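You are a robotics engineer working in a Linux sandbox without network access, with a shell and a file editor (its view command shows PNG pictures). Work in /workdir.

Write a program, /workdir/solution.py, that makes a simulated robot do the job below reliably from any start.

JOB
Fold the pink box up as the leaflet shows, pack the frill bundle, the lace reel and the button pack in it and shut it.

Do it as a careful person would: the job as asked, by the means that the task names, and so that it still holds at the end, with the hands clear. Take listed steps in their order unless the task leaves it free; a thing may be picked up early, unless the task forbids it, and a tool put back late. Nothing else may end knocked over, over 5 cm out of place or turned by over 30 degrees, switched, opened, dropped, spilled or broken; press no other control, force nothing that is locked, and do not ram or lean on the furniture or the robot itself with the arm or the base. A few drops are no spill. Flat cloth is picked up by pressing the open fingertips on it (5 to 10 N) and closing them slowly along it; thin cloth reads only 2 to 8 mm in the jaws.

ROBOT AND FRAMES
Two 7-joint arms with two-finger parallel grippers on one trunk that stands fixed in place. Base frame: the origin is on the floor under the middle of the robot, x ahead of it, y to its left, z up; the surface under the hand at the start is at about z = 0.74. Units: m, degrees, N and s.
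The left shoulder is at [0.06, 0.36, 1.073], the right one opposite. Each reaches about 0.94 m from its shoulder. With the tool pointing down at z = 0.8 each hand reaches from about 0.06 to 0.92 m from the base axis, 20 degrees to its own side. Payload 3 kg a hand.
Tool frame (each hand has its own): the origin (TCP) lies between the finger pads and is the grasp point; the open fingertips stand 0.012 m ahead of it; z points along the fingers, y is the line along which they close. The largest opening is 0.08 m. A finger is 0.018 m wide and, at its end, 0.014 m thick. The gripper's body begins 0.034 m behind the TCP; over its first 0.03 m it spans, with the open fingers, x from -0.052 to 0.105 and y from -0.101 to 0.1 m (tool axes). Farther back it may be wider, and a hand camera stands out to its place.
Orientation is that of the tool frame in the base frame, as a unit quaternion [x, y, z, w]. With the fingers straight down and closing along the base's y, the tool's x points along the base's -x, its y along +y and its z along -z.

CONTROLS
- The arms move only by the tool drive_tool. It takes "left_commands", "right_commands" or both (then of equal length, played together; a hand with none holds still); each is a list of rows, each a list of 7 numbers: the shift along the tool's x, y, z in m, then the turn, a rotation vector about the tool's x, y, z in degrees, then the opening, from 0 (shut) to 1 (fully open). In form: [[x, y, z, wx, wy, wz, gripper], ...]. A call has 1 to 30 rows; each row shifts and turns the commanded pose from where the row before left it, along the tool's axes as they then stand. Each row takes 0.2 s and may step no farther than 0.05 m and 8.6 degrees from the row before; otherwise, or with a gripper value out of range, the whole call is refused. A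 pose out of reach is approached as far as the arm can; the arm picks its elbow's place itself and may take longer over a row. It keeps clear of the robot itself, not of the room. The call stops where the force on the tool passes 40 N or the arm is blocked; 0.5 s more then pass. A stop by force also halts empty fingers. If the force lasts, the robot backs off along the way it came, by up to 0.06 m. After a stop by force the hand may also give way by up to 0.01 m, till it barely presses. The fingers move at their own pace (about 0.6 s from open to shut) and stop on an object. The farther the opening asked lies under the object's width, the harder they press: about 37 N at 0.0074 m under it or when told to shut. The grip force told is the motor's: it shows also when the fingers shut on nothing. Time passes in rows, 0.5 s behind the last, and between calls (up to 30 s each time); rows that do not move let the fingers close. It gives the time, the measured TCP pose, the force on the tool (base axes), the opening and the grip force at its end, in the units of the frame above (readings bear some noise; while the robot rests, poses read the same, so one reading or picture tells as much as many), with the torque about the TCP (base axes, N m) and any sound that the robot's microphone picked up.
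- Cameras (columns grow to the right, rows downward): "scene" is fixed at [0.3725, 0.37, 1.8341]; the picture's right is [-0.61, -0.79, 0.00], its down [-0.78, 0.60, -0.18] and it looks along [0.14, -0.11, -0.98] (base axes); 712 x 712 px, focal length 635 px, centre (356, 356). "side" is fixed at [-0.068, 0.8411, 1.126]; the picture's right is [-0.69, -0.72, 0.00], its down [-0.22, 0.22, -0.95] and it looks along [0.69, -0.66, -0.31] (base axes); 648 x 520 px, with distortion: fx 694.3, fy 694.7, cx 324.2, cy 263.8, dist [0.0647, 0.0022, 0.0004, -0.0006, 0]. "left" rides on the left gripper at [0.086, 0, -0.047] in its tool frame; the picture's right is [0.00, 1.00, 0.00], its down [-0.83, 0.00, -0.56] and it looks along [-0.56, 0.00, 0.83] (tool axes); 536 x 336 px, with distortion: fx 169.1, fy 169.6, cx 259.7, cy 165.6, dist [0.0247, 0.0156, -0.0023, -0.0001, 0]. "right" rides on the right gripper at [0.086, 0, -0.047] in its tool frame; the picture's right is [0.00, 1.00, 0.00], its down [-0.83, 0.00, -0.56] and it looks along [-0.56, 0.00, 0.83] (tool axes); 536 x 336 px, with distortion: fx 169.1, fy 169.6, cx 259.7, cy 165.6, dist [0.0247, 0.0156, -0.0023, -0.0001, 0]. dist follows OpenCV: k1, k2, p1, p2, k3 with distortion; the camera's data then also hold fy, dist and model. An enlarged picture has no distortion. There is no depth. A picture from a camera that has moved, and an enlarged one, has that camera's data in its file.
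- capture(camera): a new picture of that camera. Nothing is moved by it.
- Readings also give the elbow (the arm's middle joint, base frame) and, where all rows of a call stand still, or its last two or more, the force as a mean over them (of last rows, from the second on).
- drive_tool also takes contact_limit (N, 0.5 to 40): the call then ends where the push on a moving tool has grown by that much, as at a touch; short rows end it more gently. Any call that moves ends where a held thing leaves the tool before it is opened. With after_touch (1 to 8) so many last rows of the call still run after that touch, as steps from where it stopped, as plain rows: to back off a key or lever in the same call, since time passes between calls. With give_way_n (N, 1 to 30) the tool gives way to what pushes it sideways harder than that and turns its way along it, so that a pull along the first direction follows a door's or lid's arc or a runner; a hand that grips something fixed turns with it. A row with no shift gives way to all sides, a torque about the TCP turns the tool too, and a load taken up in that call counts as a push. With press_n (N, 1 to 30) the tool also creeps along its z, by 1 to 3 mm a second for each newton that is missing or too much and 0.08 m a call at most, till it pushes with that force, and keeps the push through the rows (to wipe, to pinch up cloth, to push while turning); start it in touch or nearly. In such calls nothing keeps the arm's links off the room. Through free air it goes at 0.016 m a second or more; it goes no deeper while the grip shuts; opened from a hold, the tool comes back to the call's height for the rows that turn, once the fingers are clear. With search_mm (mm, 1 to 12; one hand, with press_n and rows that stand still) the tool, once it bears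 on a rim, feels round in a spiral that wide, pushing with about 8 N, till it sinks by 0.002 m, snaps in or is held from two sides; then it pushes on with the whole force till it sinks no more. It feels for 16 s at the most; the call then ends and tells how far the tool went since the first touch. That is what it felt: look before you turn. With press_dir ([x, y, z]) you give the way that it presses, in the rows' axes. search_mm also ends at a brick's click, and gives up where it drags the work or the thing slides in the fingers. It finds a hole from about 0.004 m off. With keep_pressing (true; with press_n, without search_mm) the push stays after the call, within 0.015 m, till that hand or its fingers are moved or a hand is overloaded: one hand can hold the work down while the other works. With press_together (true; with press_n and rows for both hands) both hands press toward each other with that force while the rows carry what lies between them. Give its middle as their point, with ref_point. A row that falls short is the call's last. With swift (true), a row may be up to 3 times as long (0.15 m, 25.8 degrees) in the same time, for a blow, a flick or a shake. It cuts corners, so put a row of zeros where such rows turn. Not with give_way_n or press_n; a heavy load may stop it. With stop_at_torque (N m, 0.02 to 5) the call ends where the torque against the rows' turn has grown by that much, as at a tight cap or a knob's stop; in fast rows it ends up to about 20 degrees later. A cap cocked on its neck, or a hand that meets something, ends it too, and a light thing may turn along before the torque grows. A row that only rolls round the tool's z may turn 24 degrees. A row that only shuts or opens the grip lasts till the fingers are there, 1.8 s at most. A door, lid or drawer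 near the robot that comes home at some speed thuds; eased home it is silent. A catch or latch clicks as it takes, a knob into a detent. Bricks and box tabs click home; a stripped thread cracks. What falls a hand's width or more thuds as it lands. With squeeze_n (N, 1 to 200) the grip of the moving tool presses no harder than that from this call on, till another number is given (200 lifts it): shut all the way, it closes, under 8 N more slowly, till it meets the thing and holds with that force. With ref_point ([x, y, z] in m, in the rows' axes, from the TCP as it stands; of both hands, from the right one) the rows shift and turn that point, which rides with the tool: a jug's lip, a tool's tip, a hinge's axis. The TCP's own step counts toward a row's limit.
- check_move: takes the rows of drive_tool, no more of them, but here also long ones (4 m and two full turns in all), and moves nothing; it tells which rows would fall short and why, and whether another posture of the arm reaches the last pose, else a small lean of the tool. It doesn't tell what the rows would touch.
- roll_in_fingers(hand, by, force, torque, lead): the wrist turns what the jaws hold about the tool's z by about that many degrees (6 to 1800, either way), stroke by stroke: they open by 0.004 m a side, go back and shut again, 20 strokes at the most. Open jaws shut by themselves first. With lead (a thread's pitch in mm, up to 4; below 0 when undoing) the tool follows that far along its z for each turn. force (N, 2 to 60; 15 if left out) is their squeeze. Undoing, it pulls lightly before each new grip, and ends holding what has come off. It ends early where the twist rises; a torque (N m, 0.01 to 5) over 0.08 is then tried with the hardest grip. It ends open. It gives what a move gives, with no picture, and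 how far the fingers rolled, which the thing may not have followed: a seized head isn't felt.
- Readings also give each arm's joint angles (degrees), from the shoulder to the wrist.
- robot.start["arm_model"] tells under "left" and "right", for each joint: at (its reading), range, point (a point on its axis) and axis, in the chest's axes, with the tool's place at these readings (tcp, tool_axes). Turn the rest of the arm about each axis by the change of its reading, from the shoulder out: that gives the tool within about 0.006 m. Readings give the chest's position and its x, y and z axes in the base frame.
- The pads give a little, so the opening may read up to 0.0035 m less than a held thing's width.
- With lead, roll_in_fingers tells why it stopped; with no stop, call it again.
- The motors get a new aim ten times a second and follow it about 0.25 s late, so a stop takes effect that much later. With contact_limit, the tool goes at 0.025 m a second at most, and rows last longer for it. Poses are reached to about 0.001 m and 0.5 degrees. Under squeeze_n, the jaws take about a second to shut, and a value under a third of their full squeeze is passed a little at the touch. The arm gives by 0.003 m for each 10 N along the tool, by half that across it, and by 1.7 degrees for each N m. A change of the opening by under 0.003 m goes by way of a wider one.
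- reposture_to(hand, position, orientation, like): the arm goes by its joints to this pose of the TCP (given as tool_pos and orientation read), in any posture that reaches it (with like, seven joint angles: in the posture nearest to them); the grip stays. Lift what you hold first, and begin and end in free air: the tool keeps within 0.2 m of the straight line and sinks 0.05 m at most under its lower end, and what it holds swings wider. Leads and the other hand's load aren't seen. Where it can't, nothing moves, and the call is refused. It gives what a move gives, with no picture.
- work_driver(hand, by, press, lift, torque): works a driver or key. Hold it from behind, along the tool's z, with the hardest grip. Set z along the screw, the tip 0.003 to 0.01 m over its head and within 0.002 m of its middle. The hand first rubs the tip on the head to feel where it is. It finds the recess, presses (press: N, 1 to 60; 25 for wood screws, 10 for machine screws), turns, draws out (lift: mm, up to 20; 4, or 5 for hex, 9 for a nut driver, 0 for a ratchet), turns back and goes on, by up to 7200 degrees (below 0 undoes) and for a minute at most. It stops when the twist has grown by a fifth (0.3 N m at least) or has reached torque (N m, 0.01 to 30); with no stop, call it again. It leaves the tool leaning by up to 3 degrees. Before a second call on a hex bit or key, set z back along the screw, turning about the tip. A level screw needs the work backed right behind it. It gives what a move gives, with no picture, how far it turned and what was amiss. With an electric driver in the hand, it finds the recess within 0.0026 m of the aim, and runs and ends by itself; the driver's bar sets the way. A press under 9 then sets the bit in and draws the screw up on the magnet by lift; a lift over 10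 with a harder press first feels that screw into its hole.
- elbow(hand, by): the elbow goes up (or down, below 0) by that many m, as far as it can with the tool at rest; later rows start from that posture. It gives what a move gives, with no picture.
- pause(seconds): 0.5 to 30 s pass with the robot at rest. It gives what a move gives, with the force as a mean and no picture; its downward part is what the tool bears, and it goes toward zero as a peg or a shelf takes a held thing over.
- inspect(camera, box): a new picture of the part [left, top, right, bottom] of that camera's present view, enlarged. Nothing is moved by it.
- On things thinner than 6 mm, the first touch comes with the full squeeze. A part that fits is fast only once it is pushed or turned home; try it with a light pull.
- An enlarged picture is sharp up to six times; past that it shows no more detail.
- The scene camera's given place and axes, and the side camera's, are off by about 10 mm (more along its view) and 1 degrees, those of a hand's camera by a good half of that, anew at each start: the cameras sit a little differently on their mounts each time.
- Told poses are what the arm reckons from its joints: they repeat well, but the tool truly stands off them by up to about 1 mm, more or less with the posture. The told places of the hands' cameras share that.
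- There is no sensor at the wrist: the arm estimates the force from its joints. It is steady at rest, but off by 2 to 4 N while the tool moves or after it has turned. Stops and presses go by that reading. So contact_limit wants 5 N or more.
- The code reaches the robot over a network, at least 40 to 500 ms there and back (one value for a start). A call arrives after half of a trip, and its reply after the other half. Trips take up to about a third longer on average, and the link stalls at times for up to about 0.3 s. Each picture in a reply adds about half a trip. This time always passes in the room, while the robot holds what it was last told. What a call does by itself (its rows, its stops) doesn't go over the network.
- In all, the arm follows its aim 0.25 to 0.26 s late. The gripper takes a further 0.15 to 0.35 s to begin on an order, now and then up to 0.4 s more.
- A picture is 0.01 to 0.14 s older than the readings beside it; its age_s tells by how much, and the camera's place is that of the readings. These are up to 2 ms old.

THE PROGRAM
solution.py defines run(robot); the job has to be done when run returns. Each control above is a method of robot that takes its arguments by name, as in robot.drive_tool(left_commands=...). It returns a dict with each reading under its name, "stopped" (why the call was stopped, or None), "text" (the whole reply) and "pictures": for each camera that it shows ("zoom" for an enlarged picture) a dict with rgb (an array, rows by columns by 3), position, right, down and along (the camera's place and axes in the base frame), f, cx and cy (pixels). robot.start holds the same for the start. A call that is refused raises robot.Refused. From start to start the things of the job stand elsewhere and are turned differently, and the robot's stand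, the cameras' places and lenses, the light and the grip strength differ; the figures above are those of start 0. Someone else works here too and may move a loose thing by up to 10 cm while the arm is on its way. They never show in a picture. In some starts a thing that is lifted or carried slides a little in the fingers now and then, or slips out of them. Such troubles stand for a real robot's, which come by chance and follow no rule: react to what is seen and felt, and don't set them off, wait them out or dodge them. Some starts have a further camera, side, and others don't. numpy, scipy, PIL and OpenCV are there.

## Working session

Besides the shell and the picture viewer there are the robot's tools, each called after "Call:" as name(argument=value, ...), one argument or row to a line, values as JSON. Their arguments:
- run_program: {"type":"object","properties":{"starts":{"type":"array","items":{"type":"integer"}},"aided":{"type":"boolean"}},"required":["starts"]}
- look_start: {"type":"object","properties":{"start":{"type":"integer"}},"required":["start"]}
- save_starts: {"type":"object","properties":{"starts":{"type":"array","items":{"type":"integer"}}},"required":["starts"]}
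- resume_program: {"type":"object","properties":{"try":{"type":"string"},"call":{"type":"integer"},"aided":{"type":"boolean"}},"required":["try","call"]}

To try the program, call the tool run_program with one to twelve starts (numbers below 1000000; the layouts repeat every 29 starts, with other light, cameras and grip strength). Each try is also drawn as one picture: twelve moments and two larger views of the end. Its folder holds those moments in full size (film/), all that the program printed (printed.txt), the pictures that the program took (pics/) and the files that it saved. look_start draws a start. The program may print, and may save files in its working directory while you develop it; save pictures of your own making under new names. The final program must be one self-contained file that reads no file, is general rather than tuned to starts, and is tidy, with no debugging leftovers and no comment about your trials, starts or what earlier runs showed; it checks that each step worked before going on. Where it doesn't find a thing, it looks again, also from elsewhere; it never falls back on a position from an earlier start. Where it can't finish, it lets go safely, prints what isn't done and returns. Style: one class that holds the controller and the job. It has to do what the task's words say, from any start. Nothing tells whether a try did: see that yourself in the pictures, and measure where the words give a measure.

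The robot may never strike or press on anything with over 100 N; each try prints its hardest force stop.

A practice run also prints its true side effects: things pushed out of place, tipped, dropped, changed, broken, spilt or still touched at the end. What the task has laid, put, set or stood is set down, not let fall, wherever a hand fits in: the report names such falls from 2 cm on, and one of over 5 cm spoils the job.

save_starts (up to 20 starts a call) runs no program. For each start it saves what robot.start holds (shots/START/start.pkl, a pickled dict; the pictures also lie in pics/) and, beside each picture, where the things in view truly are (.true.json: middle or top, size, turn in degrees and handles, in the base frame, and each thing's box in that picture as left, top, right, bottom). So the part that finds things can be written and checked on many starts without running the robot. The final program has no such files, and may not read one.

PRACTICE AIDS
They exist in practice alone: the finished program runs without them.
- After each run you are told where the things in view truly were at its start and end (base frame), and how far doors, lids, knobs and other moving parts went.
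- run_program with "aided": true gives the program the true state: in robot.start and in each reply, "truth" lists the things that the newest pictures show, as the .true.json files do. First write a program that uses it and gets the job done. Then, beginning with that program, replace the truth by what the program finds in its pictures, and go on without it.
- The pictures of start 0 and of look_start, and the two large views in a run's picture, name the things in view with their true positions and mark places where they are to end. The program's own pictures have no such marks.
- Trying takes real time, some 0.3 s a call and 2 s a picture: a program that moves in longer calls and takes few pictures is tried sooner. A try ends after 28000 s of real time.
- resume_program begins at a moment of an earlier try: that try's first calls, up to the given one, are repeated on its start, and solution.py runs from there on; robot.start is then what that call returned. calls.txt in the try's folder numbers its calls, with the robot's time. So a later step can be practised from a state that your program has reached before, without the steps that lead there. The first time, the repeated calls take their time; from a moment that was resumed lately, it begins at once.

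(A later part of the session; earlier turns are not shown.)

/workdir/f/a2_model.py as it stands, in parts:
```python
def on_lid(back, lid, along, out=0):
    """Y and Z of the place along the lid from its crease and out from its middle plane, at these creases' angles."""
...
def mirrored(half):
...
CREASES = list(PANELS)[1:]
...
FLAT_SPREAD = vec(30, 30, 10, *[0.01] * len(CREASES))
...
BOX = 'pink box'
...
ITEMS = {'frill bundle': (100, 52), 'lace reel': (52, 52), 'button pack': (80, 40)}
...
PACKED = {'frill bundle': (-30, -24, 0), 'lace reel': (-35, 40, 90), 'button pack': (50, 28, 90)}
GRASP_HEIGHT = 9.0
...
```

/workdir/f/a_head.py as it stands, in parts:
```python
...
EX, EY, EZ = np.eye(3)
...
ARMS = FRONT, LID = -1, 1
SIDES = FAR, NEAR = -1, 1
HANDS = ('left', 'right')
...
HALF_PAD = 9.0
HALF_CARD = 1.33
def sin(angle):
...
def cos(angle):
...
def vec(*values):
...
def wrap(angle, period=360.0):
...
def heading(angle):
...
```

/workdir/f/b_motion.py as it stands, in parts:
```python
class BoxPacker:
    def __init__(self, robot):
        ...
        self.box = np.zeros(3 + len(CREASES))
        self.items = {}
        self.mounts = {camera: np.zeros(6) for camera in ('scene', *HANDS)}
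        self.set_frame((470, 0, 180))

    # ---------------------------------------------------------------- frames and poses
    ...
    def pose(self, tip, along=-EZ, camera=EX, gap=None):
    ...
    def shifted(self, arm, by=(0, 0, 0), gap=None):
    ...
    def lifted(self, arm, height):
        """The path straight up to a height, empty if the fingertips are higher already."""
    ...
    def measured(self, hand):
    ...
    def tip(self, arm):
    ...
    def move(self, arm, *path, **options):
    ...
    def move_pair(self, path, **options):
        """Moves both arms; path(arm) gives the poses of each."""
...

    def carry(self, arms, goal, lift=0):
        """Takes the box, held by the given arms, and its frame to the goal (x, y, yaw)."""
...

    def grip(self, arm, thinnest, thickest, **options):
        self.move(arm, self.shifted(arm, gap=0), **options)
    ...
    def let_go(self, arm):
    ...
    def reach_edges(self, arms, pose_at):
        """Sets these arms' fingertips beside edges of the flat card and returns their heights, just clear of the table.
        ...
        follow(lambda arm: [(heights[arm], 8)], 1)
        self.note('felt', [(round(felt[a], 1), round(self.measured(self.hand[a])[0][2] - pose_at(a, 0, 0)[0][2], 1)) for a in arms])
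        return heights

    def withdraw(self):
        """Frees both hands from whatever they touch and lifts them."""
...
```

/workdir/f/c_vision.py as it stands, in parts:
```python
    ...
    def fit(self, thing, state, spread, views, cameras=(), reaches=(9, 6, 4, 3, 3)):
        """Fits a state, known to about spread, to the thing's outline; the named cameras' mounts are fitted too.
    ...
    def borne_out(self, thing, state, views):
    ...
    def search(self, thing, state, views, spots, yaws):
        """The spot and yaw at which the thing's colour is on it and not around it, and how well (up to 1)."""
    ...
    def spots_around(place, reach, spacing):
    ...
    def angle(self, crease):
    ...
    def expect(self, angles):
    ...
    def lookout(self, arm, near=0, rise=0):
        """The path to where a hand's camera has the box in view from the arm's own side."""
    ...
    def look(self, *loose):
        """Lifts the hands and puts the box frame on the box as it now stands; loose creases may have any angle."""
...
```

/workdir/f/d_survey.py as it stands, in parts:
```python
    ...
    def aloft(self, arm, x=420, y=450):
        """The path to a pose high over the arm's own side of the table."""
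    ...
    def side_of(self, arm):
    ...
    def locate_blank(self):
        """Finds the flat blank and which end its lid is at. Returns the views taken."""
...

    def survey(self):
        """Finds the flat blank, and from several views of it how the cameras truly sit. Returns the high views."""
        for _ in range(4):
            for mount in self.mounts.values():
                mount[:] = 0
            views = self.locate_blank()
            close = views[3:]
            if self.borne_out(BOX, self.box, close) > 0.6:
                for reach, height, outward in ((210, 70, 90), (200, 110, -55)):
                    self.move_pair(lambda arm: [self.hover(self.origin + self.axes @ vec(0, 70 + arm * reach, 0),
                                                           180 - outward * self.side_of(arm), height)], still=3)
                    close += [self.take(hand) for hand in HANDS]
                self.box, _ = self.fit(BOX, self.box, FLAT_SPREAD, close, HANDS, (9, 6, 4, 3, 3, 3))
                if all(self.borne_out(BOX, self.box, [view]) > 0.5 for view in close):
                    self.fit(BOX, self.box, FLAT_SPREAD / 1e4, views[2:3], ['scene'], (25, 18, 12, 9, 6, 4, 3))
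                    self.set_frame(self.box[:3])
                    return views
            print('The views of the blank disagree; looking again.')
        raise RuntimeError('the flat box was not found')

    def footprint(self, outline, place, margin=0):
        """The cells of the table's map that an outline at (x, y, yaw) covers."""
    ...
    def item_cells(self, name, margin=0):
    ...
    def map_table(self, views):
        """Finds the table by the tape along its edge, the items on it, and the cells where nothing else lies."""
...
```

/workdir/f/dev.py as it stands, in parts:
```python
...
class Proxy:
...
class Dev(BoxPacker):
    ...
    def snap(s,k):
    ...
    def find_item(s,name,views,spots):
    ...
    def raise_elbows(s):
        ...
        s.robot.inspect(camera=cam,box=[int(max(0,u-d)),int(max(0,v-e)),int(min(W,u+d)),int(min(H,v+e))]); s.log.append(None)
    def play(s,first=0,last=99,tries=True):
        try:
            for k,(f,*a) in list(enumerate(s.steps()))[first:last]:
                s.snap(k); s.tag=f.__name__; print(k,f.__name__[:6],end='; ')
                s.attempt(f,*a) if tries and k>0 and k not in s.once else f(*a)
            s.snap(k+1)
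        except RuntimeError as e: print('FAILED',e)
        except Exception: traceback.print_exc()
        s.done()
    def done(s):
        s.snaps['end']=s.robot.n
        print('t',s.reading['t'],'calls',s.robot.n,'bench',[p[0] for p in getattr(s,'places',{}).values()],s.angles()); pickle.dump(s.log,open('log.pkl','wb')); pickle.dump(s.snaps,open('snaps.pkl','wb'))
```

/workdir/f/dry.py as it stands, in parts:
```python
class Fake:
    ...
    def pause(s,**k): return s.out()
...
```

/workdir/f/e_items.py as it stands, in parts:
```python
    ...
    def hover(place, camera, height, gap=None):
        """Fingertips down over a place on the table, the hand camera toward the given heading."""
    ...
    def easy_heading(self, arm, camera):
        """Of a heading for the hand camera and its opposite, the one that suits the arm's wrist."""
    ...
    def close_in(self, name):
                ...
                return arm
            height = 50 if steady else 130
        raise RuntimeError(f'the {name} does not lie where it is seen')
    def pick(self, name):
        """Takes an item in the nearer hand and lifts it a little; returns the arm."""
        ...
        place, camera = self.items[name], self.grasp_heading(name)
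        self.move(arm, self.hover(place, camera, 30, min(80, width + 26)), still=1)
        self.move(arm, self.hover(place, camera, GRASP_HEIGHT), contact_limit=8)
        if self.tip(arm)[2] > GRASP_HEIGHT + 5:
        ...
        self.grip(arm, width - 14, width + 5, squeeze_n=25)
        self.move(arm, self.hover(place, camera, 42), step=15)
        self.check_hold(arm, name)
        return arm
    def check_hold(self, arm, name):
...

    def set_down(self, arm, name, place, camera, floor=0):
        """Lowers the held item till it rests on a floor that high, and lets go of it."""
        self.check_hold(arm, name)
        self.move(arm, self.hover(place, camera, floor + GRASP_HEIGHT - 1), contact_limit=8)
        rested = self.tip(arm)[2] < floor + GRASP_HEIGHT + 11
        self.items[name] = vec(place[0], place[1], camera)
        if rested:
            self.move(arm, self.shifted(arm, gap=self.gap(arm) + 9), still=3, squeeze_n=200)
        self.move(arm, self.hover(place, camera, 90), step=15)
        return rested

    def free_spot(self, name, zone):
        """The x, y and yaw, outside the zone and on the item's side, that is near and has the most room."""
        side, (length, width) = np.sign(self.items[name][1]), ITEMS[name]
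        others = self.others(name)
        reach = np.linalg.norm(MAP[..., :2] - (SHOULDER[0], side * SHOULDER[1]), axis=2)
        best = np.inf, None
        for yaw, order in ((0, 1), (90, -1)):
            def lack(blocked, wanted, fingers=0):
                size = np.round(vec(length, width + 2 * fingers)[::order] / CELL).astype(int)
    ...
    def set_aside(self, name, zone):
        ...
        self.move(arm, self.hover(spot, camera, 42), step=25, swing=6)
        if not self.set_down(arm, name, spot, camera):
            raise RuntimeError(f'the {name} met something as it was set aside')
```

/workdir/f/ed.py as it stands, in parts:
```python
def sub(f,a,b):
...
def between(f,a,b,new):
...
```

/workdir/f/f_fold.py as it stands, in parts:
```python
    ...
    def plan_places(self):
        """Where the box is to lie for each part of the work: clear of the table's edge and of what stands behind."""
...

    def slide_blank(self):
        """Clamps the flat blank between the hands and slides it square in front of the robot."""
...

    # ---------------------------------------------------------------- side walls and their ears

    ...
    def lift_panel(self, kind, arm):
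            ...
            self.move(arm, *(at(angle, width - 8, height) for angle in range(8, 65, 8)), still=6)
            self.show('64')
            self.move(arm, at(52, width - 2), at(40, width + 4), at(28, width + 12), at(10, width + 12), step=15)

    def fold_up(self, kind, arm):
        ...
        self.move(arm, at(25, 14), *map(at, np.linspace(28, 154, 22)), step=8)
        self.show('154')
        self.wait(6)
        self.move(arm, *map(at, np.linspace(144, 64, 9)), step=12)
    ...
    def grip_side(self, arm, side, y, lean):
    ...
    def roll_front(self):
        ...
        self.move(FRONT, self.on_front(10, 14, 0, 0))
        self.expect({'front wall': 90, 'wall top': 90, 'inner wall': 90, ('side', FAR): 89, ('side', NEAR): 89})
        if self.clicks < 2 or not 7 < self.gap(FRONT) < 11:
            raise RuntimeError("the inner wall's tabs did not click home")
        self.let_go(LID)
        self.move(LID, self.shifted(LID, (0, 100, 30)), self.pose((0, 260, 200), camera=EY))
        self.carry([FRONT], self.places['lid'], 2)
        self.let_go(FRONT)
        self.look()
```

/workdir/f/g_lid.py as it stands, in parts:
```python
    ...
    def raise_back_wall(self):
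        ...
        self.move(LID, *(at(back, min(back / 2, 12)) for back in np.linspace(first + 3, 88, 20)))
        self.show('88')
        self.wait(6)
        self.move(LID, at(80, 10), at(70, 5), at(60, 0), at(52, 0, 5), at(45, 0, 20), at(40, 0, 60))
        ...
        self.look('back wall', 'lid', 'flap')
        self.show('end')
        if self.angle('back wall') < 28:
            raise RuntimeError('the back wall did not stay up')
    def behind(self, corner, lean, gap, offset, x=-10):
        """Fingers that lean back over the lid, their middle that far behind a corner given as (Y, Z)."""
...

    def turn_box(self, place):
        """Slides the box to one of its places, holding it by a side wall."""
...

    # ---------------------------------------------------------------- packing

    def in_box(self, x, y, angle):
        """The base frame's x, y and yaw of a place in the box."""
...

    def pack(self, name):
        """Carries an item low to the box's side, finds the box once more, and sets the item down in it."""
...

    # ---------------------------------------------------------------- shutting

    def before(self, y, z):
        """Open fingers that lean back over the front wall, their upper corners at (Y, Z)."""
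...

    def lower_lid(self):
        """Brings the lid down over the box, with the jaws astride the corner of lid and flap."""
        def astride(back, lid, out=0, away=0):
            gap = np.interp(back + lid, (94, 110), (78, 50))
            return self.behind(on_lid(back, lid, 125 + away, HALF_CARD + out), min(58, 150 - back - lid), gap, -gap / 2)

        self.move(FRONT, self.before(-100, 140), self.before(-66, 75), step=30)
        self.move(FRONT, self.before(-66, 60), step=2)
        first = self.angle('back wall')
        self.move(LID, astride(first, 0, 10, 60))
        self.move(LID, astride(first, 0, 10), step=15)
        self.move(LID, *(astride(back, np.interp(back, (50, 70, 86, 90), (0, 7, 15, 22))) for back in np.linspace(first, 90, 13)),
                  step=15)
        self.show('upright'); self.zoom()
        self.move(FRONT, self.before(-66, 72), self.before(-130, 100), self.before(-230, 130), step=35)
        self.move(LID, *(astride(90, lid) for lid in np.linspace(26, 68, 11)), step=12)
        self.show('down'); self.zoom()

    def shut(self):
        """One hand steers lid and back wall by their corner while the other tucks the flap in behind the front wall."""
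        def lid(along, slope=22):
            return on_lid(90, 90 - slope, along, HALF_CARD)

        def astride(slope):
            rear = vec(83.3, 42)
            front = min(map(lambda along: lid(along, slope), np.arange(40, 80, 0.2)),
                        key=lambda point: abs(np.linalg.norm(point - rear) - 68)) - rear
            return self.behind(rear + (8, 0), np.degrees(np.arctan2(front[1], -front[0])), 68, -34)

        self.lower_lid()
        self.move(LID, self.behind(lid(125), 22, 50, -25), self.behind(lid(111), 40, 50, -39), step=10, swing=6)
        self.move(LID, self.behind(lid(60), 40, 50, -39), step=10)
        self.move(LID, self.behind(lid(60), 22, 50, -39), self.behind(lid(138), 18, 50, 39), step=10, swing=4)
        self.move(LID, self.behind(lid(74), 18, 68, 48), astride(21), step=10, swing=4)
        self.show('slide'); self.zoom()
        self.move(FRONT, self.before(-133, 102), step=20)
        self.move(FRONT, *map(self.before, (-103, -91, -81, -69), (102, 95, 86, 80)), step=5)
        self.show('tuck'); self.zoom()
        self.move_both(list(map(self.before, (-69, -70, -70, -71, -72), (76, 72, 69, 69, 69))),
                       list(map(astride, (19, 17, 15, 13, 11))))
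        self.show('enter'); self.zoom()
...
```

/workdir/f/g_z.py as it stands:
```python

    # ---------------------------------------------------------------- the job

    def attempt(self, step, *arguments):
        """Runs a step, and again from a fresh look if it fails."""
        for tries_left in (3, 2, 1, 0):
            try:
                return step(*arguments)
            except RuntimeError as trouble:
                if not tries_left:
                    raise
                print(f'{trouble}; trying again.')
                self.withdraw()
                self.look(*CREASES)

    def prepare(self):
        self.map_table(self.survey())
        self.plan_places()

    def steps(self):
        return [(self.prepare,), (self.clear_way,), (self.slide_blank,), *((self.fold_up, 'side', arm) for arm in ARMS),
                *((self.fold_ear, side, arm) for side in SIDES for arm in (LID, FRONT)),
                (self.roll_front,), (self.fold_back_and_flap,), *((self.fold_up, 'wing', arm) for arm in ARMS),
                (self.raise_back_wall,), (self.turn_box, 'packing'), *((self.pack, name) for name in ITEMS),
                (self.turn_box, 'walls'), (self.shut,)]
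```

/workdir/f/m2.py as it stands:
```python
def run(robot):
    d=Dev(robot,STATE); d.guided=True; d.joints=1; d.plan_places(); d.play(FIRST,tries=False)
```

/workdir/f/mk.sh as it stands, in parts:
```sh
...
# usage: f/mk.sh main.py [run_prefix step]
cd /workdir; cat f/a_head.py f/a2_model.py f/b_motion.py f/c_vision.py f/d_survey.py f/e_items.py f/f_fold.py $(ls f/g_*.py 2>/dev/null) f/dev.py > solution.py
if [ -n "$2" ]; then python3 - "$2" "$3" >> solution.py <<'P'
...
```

View /workdir/w/v.png

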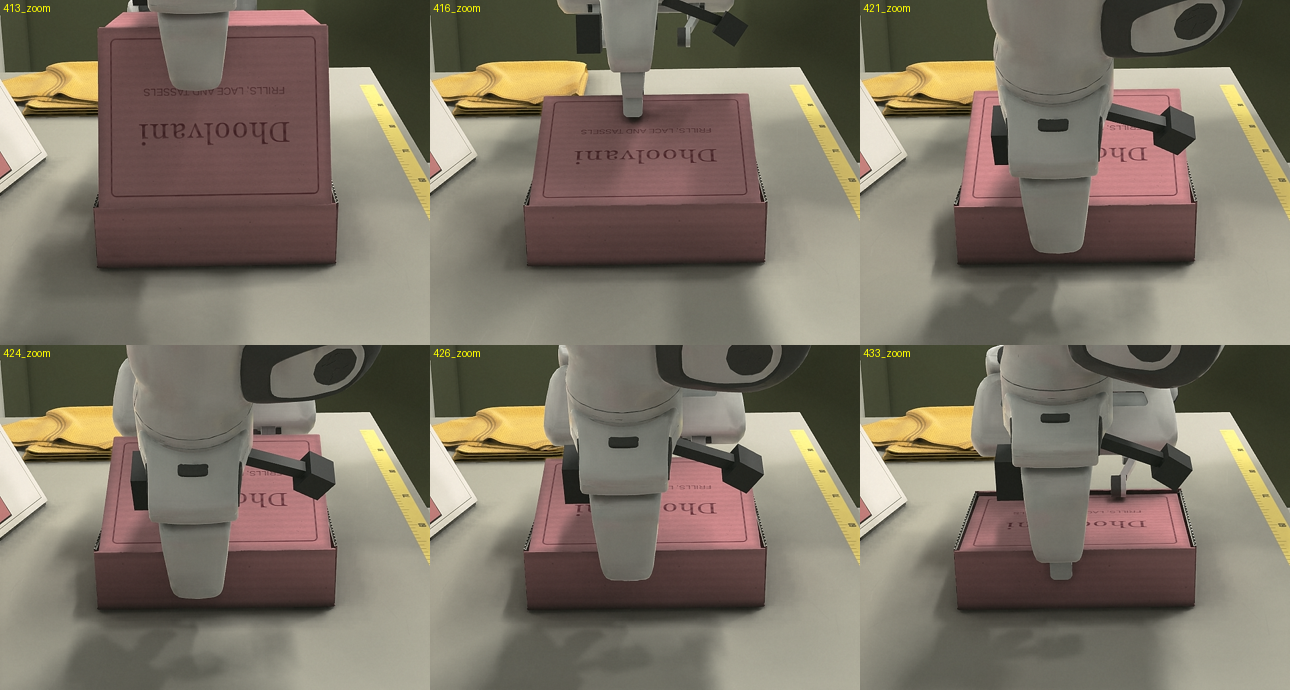

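```bash
cd /workdir/f; cat > e.py <<'E'
from ed import *
# sliding
between('f_fold.py','    def slide_blank(self','    # ---------------------------------------------------------------- side walls','''    def slide_blank(self, goal):
        """Clamps the flat blank by its ends and slides it to the goal."""
        def at(arm, height, clear):
            out, up = vec((196.7 if arm == FRONT else 331.9) + clear, height) + HALF_PAD * heading(12)
            return self.pose((0, arm * out, up), vec(0, arm * sin(12), -cos(12)), arm * EY, 80)

        self.look()
        heights = self.reach_edges(ARMS, at)
        self.move_pair(lambda arm: [at(arm, heights[arm], -2)], step=1.2, still=1)
        self.move_pair(lambda arm: [self.shifted(arm, 5 * EZ)], step=2)
        self.carry(ARMS, goal)
        self.move_pair(lambda arm: [at(arm, heights[arm] + 5, 8)], step=4)

    def slide_box(self, goal):
        """Takes the box by its far side wall and slides it to the goal."""
        self.move(LID, *self.aloft(LID))
        self.grip_side(FRONT, FAR, -10, 0)
        self.carry([FRONT], goal)
        self.let_go(FRONT)

    def lies_at(self, goal):
        return np.linalg.norm(self.place[:2] - goal[:2]) < 15 and abs(wrap(self.place[2] - goal[2])) < 4

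    def bring_to(self, place):
        goal = self.places[place] + (0, 0, 360 * round((self.place[2] - self.places[place][2]) / 360))
        if not self.lies_at(goal):
            (self.slide_box if self.angle(('side', FAR)) > 70 else self.slide_blank)(goal)
            self.look()
            if not self.lies_at(goal):
                raise RuntimeError('the box did not follow the hands')

''')
between('g_lid.py','    def turn_box(','    # ---------------------------------------------------------------- packing','')
between('f_fold.py',"        self.expect({'front wall': 90",None,'''        self.let_go(LID)
        self.move(LID, self.shifted(LID, (0, 100, 30)))
        self.let_go(FRONT)
        self.expect({'front wall': 90, 'wall top': 80, 'inner wall': 100, ('side', FAR): 89, ('side', NEAR): 89})
        self.expect({('ear', side, FRONT): 90 for side in SIDES})
        self.look('front wall', 'wall top', 'inner wall')
        self.note('clicks', self.clicks, self.box[3:6])
        if self.angle('front wall') < 80 or self.angle('wall top') + self.angle('inner wall') < 150:
            raise RuntimeError("the inner wall's tabs did not hold")
''')
between('b_motion.py','    def carry(self','    def grip(','''    def carry(self, arms, goal):
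        """Takes the box, held by the given arms, and its frame to the goal (x, y, yaw)."""
        start, origin, axes = self.place, self.origin, self.axes
        paths = {arm: [] for arm in ARMS}
        for part in np.linspace(0, 1, 9)[1:]:
            self.set_frame(start + part * (goal - start))
            spin = self.axes @ axes.T
            for arm in arms:
                position, tool = self.aim[self.hand[arm]]
                paths[arm].append((self.origin + spin @ (position - origin), spin @ tool, None))
        self.box[:3] = goal
        self.move_pair(paths.get, step=14, swing=2)

''')
# items
sub('e_items.py','height = 50 if steady else 130','height = 62 if steady else 130')
sub('e_items.py',"""        self.move(arm, self.hover(place, camera, 30, min(80, width + 26)), still=1)
""","""        self.move(arm, self.shifted(arm, gap=min(80, width + 26)), self.hover(place, camera, 60))
""")
sub('e_items.py',"""        self.move(arm, self.hover(place, camera, 42), step=15)
        self.check_hold(arm, name)""","""        self.held = arm, name, place, camera
        self.move(arm, self.hover(place, camera, 42), step=15)
        self.check_hold(arm, name)""")
between('e_items.py','    def set_down(','    def free_spot(','''    def set_down(self, arm, name, place, camera, floor=0):
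        """Lowers the held item till it rests on a floor that high, and lets go of it."""
        self.check_hold(arm, name)
        self.move(arm, self.hover(place, camera, floor + GRASP_HEIGHT - 1), contact_limit=8)
        if self.tip(arm)[2] > floor + GRASP_HEIGHT + 11:
            raise RuntimeError(f'the {name} met something as it was lowered')
        self.items[name], self.held = vec(place[0], place[1], camera), None
        self.move(arm, self.shifted(arm, gap=self.gap(arm) + 9), still=3, squeeze_n=200)
        self.move(arm, self.hover(place, camera, 130), step=15, still=3)

    def put_back(self):
        """Sets an item that is still in the fingers down where it was taken from."""
        arm, name, place, camera = self.held
        self.check_hold(arm, name)
        height = max(self.tip(arm)[2], 42 if self.tip(arm)[2] < 50 else 80)
        self.move(arm, *self.lifted(arm, height), self.hover(place, camera, height), step=25, swing=6)
        self.set_down(arm, name, place, camera)

''')
between('e_items.py','        if not self.set_down(arm, name, spot',None,'''        self.set_down(arm, name, spot, camera)
''')
between('g_lid.py','    def pack(self','    # ---------------------------------------------------------------- shutting','''    def is_packed(self, name):
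        """True if the item was last seen in the box, clear of where the wings and the flap come down."""
        room = [self.in_box(x, y, 0)[:2] for x, y in mirrored([(97, -68), (97, 82)])]
        return not (self.item_cells(name) & ~self.footprint(room, np.zeros(3))).any()

    def pack(self, name):
        """Carries an item low to the box's side, finds the box once more, and sets the item down in it."""
        try:
            arm = self.pick(name)
        except RuntimeError:
            if self.held or not self.is_packed(name):
                raise
            self.withdraw()
            self.look()
            return
        goal, source = self.in_box(*PACKED[name]), self.items[name][:2]
        camera, distance = self.easy_heading(arm, goal[2]), np.linalg.norm(source - goal[:2])
        self.move(-arm, *self.lookout(-arm))
        if distance > 240:
            self.move(arm, self.hover(goal[:2] + (source - goal[:2]) * 240 / distance, camera, 42), step=25, swing=6)
        if not self.find_box([self.take(self.hand[-arm])], ()):
            raise RuntimeError('the box is not where it was')
        goal = self.in_box(*PACKED[name])
        camera += wrap(goal[2] - camera, 180)
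        self.move(arm, *self.lifted(arm, 80), self.hover(goal, camera, 80), step=25, swing=6)
        self.set_down(arm, name, goal, camera, 2 * HALF_CARD)
        found = self.find_item(name, [self.take(self.hand[arm])], self.spots_around(goal, 35, 7))
        self.look()
        if found is None:
            raise RuntimeError(f'the {name} is not seen in the box')
        self.items[name] = found
        if not self.is_packed(name):
            raise RuntimeError(f'the {name} lies in the way of the lid')

''')
between('g_lid.py','    def lower_lid(self',None,'''    def lower_lid(self):
        """Brings the lid down over the box, with the jaws astride the corner of lid and flap."""
        def astride(back, lid, out=0, away=0):
            gap = np.interp(back + lid, (94, 110), (78, 50))
            return self.behind(on_lid(back, lid, 125 + away, HALF_CARD + out), min(58, 150 - back - lid), gap, -gap / 2)

        back, lid = self.angle('back wall'), self.angle('lid')
        if back + lid < 110:
            self.move(FRONT, self.before(-100, 140), self.before(-66, 75), step=30)
            self.move(FRONT, self.before(-66, 60), step=2)
        self.move(LID, astride(back, lid, 10, 60))
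        self.move(LID, astride(back, lid, 10), step=15)
        backs = np.linspace(back, 90, 13)
        self.move(LID, *map(astride, backs, np.maximum(lid, np.interp(backs, (50, 70, 86, 90), (0, 7, 15, 22)))), step=15)
        self.move(FRONT, self.shifted(FRONT, (0, 0, 12)), self.before(-230, 130), step=35)
        self.move(LID, *(astride(90, angle) for angle in np.linspace(max(lid, 26), 68, 11)), step=12)

    def tuck_flap(self):
        """One hand walks back on the lid and steers it by its rear corner; the other guides the flap in behind the front wall."""
        def lid(along, slope=22):
            return on_lid(90, 90 - slope, along, HALF_CARD)

        def astride(slope):
            rear = vec(83.3, 42)
            spans = [lid(along, slope) - rear for along in np.arange(40, 80, 0.2)]
            span = min(spans, key=lambda each: abs(np.linalg.norm(each) - 68))
            return self.behind(rear + (8, 0), np.degrees(np.arctan2(span[1], -span[0])), 68, -34)

        self.move(LID, self.behind(lid(125), 22, 50, -25), self.behind(lid(111), 40, 50, -39), step=10, swing=6)
        self.move(LID, self.behind(lid(60), 40, 50, -39), step=10)
        self.move(LID, self.behind(lid(60), 22, 50, -39), self.behind(lid(138), 18, 50, 39), step=10, swing=4)
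        self.move(LID, self.behind(lid(74), 18, 68, 48), astride(21), step=10, swing=4)
        self.move(FRONT, self.before(-133, 102), step=20)
        self.move(FRONT, *map(self.before, (-103, -91, -81, -69), (102, 95, 86, 80)), step=5)
        self.show('tuck')
        self.move_both(list(map(self.before, (-69, -70, -70, -71, -72), (76, 72, 69, 69, 69))),
                       list(map(astride, (19, 17, 15, 13, 11))))
        self.move(FRONT, self.before(-88, 72), self.before(-113, 110), step=15)
        self.move(LID, *map(astride, (8, 5, 2, 0)))

    def shut(self):
        if self.angle('back wall') + self.angle('lid') < 160:
            self.lower_lid()
            self.tuck_flap()
        self.move(FRONT, self.before(-48, 100), self.before(-48, 85), step=15)
        self.move(FRONT, self.before(-48, 65), step=3)
        self.wait(8)
        self.move(LID, self.shifted(LID, (0, 5, 3)), self.shifted(LID, (0, 20, 60)), step=10)
        self.move(FRONT, self.before(-48, 80), self.before(-103, 150), step=15)
        self.wait(5)
        self.expect({'back wall': 88, 'lid': 92, 'flap': 88})
        self.look('back wall', 'lid')
        self.note('shut', self.box[6:9])
        if self.angle('back wall') + self.angle('lid') < 174:
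            raise RuntimeError('the lid did not stay shut')
''')
sub('g_lid.py',"        self.show('88')\n",""); sub('g_lid.py',"        self.show('end')\n","")
sub('f_fold.py',"        self.show('154')\n",""); sub('f_fold.py',"        self.show('end')\n","");sub('f_fold.py',"            self.show('64')\n","")
sub('b_motion.py',"        self.items = {}\n","        self.items = {}\n        self.held = None\n        self.places = {}\n")
between('b_motion.py',"        self.note('felt'","        return heights","")
between('d_survey.py','    def survey(self','    def footprint(','''    def survey(self):
        """Finds the flat blank, and from several views of it how the cameras truly sit. Returns the high views."""
        for mount in self.mounts.values():
            mount[:] = 0
        views = self.locate_blank()
        close = views[3:]
        if self.borne_out(BOX, self.box, close) < 0.6:
            raise RuntimeError('the flat box was not found')
        for reach, height, outward in ((210, 70, 90), (200, 110, -55)):
            self.move_pair(lambda arm: [self.hover(self.origin + self.axes @ vec(0, 70 + arm * reach, 0),
                                                   180 - outward * self.side_of(arm), height)], still=3)
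            close += [self.take(hand) for hand in HANDS]
        self.box, _ = self.fit(BOX, self.box, FLAT_SPREAD, close, HANDS, (9, 6, 4, 3, 3, 3))
        if min(self.borne_out(BOX, self.box, [view]) for view in close) < 0.5:
            raise RuntimeError('the views of the flat box disagree')
        self.fit(BOX, self.box, FLAT_SPREAD / 1e4, views[2:3], ['scene'], (25, 18, 12, 9, 6, 4, 3))
        self.set_frame(self.box[:3])
        return views

''')
open('g_z.py','w').write('''
    # ---------------------------------------------------------------- the job

    def prepare(self):
        self.map_table(self.survey())
        self.plan_places()

    def steps(self):
        """The job's parts in the leaflet's order: what each achieves, where the box lies for it, and the call."""
        return [('finding the box and the items', None, self.prepare), ('making room', None, self.clear_way),
                *(('the side walls', 'walls', self.fold_up, 'side', side) for side in SIDES),
                *(('the ears', 'walls', self.fold_ear, side, end) for side in SIDES for end in (LID, FRONT)),
                ('the front wall', 'walls', self.roll_front), ('the flap', 'lid', self.fold_back_and_flap),
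                *(('the wings', 'lid', self.fold_up, 'wing', side) for side in SIDES),
                ('the back wall', 'lid', self.raise_back_wall),
                *((f'packing the {name}', 'packing', self.pack, name) for name in ITEMS),
                ('shutting the lid', 'walls', self.shut)]

    def attempt(self, place, step, *arguments):
        """Runs a step with the box at its place, and again from a fresh look if it fails."""
        for tries_left in (3, 2, 1, 0):
            try:
                if place:
                    self.bring_to(place)
                return step(*arguments)
            except (RuntimeError, self.robot.Refused) as trouble:
                if not tries_left:
                    raise
                print(f'Trying again, as {trouble}.')
                self.recover()
                if self.places:
                    self.look(*CREASES)

    def recover(self):
        """Sets down what is held and frees both hands."""
        self.aim = {hand: self.measured(hand) for hand in HANDS}
        if self.held:
            try:
                self.put_back()
            except RuntimeError as trouble:
                print(f'Nothing was put back, as {trouble}.')
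            self.held = None
        self.withdraw()

    def run(self):
        steps = self.steps()
        for index, (_, *call) in enumerate(steps):
            try:
                self.attempt(*call)
            except (RuntimeError, ValueError, self.robot.Refused) as trouble:
                self.recover()
                left = ', '.join(dict.fromkeys(step[0] for step in steps[index:]))
                print(f'Stopped, as {trouble}. Not done: {left}.')
                return
        print('The box is folded, packed and shut.')
''')
between('dev.py','    def play(s','    def done(','''    def play(s,first=0,last=99,tries=True):
        s.__dict__.setdefault('held',None)
        try:
            for k,(_,pl,f,*a) in list(enumerate(s.steps()))[first:last]:
                s.snap(k); s.tag=f.__name__; print(k,end='; ')
                if tries and k not in s.once: s.attempt(pl,f,*a)
                else:
                    if pl: s.bring_to(pl)
                    f(*a)
            s.snap(k+1)
        except RuntimeError as e: print('FAILED',e)
        except Exception: traceback.print_exc()
        s.done()
''')
E
python3 e.py; grep -n "self.aim\[hand\] = position, axes" b_motion.py
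cat > air.py <<'E'

class Air(BoxPacker):
    def take(s,c): return None
    def find_box(s,v,l): return True
    def show(s,t): pass
    def note(s,*a): pass
    def wait(s,t): pass
    def zoom(s,*a,**k): pass
    def grip(s,*a,**k): s.clicks=2
    def gap(s,a): return 9
    def set_frame(s,p): super().set_frame(p); s.origin[2]+=28
    def move_both(s,f,l,step=45,swing=8,still=0,**o):
        super().move_both(f,l,step=max(step,12),swing=swing); s.clicks=2
def feasible(b,flip,place,steps,angles={}):
    for i in range(3):
        try:
            b.hand={FRONT:'left',LID:'right'}; b.set_frame((480,0,180)); b.move_pair(lambda a:b.lifted(a,170)+[b.pose((0,a*300,220),gap=80)]); b.raise_elbows(); break
        except RuntimeError: pass
    if flip: b.hand={FRONT:'right',LID:'left'}
    sd=b.side_of(FRONT); yaw=0 if flip else 180; bench=place[0]
    pl=vec(place[0],place[1]*sd,yaw+(place[2] if len(place)>2 else 0)*sd); b.set_frame(pl); b.box[:]=0; b.box[:3]=pl
    b.places={'walls':vec(bench,30*sd,yaw),'lid':vec(bench,max(200,bench-295)*sd,yaw),'packing':vec(bench,0,yaw+90*sd)}; b.expect(angles); st=('look',)
    try:
        b.look()
        for st in steps: getattr(b,st[0])(*st[1:])
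    except RuntimeError as e:
        for l in b.reading['text'].split('\n'):
            m=re.search(r'row (\d+): ([^;]*); short by ([\d.]+)',l)
            if m:
                a=LID if l.startswith(b.hand[LID]) else FRONT
                return f"{st}:{'FL'[a>0]} {m[2][:22]} {float(m[3])*1000:.0f}@"+','.join('%.0f'%x for x in b.tip(a))
        return st[0]+str(e)[:50]
    return '.'
E
cat air.py > m2.py; cat >> m2.py <<'E'
def run(robot):
    p=Proxy(robot); p.start=p.pause(seconds=0.5); b=Air(p)
    for flip in (0,1):
      for bench in (425,480,515):
        up={('side',FAR):89,('side',NEAR):89,'back wall':9,'flap':60}
        print(flip,bench,feasible(b,flip,(bench,30),[('bring_to','lid'),('raise_back_wall',),('bring_to','packing'),('bring_to','walls'),('shut',)],up))
E
cd ..; f/mk.sh f/m2.py
```

```text
179:            self.aim[hand] = position, axes = self.measured(hand)
```

Call:
resume_program(
  try="056_start9",
  call=1,
)

```text
start 9: the program ran to its end; ended at 965 s after 345 calls; force stops 0; side effects: none; picture: runs/071_start9/film.png
truly, at the start (base frame, m): pink box middle [0.565, 0.156, 0.741], turned 149.0 degrees; frill bundle middle [0.526, 0.456, 0.75], turned -107.0 degrees; pink box inside top [0.564, 0.155, 0.743], turned 149.0 degrees; lace reel middle [0.509, -0.227, 0.75], turned 30.0 degrees; button pack middle [0.643, -0.34, 0.75], turned -81.0 degrees; pink box right front ear middle [0.512, 0.315, 0.741], turned to -0.0 degrees (shut 90.0, open 0.0); pink box right side middle [0.456, 0.223, 0.741], turned to 0.0 degrees (shut 90.0, open 0.0); pink box front wall middle [0.621, 0.249, 0.741], turned to -0.0 degrees (shut 90.0, open 0.0); pink box wall top middle [0.637, 0.274, 0.741], turned to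 -0.0 degrees (shut 90.0, open 0.0); pink box inner wall middle [0.652, 0.299, 0.741], turned to -0.0 degrees (shut 90.0, open 0.0); pink box left lid wing middle [0.554, -0.088, 0.741], turned to 0.0 degrees (shut 90.0, open 0.0); pink box right back ear middle [0.4, 0.131, 0.741], turned to 0.0 degrees (shut 90.0, open 0.0); pink box lid flap middle [0.404, -0.108, 0.741], turned to 0.0 degrees (shut 90.0, open 0.0); pink box lid middle [0.455, -0.024, 0.741], turned to -0.0 degrees (shut 90.0, open 0.0); pink box back wall middle [0.509, 0.064, 0.741], turned to -0.0 degrees (shut 90.0, open 0.0); pink box left back ear middle [0.618, -0.002, 0.741], turned to 0.0 degrees (shut 90.0, open 0.0)
truly, at the end (base frame, m): pink box middle [0.565, 0.156, 0.741], turned 149.0 degrees; frill bundle middle [0.526, 0.456, 0.75], turned -107.0 degrees; pink box inside top [0.564, 0.155, 0.743], turned 149.0 degrees; lace reel middle [0.509, -0.227, 0.75], turned 30.0 degrees; button pack middle [0.643, -0.34, 0.75], turned -81.0 degrees; pink box right front ear middle [0.512, 0.315, 0.741], turned to -0.0 degrees (shut 90.0, open 0.0); pink box left lid wing middle [0.554, -0.088, 0.741], turned to 0.0 degrees (shut 90.0, open 0.0); pink box right side middle [0.456, 0.223, 0.741], turned to 0.0 degrees (shut 90.0, open 0.0); pink box lid flap middle [0.404, -0.108, 0.741], turned to 0.0 degrees (shut 90.0, open 0.0); pink box front wall middle [0.621, 0.249, 0.741], turned to -0.0 degrees (shut 90.0, open 0.0); pink box wall top middle [0.637, 0.274, 0.741], turned to -0.0 degrees (shut 90.0, open 0.0); pink box inner wall middle [0.652, 0.299, 0.741], turned to -0.0 degrees (shut 90.0, open 0.0); pink box lid middle [0.455, -0.024, 0.741], turned to -0.0 degrees (shut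 90.0, open 0.0); pink box right back ear middle [0.4, 0.131, 0.741], turned to 0.0 degrees (shut 90.0, open 0.0); pink box left back ear middle [0.618, -0.002, 0.741], turned to 0.0 degrees (shut 90.0, open 0.0); pink box back wall middle [0.509, 0.064, 0.741], turned to -0.0 degrees (shut 90.0, open 0.0)
truly, parts that move: pink box right front ear turns from 90 (shut) to 0 (open) degrees: -0 at the start, -0 to -0 on the way, -0 at the end; pink box right side turns from 90 (shut) to 0 (open) degrees: 0 at the start, 0 to 0 on the way, 0 at the end; pink box front wall turns from 90 (shut) to 0 (open) degrees: -0 at the start, -0 to -0 on the way, -0 at the end; pink box wall top turns from 90 (shut) to 0 (open) degrees: -0 at the start, -0 to -0 on the way, -0 at the end; pink box inner wall turns from 90 (shut) to 0 (open) degrees: -0 at the start, -0 to -0 on the way, -0 at the end; pink box left lid wing turns from 90 (shut) to 0 (open) degrees: 0 at the start, 0 to 0 on the way, 0 at the end; pink box right back ear turns from 90 (shut) to 0 (open) degrees: 0 at the start, 0 to 0 on the way, 0 at the end; pink box lid flap turns from 90 (shut) to 0 (open) degrees: 0 at the start, 0 to 0 on the way, 0 at the end
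0 425 .
0 480 .
0 515 .
1 425 .
1 480 .
1 515 .
```

```bash
cd /workdir; cat > f/m1.py <<'E'
def run(robot):
    d=Dev(robot,STATE); d.play(FIRST)
E
f/mk.sh f/m1.py
```

```text
(no output)
```

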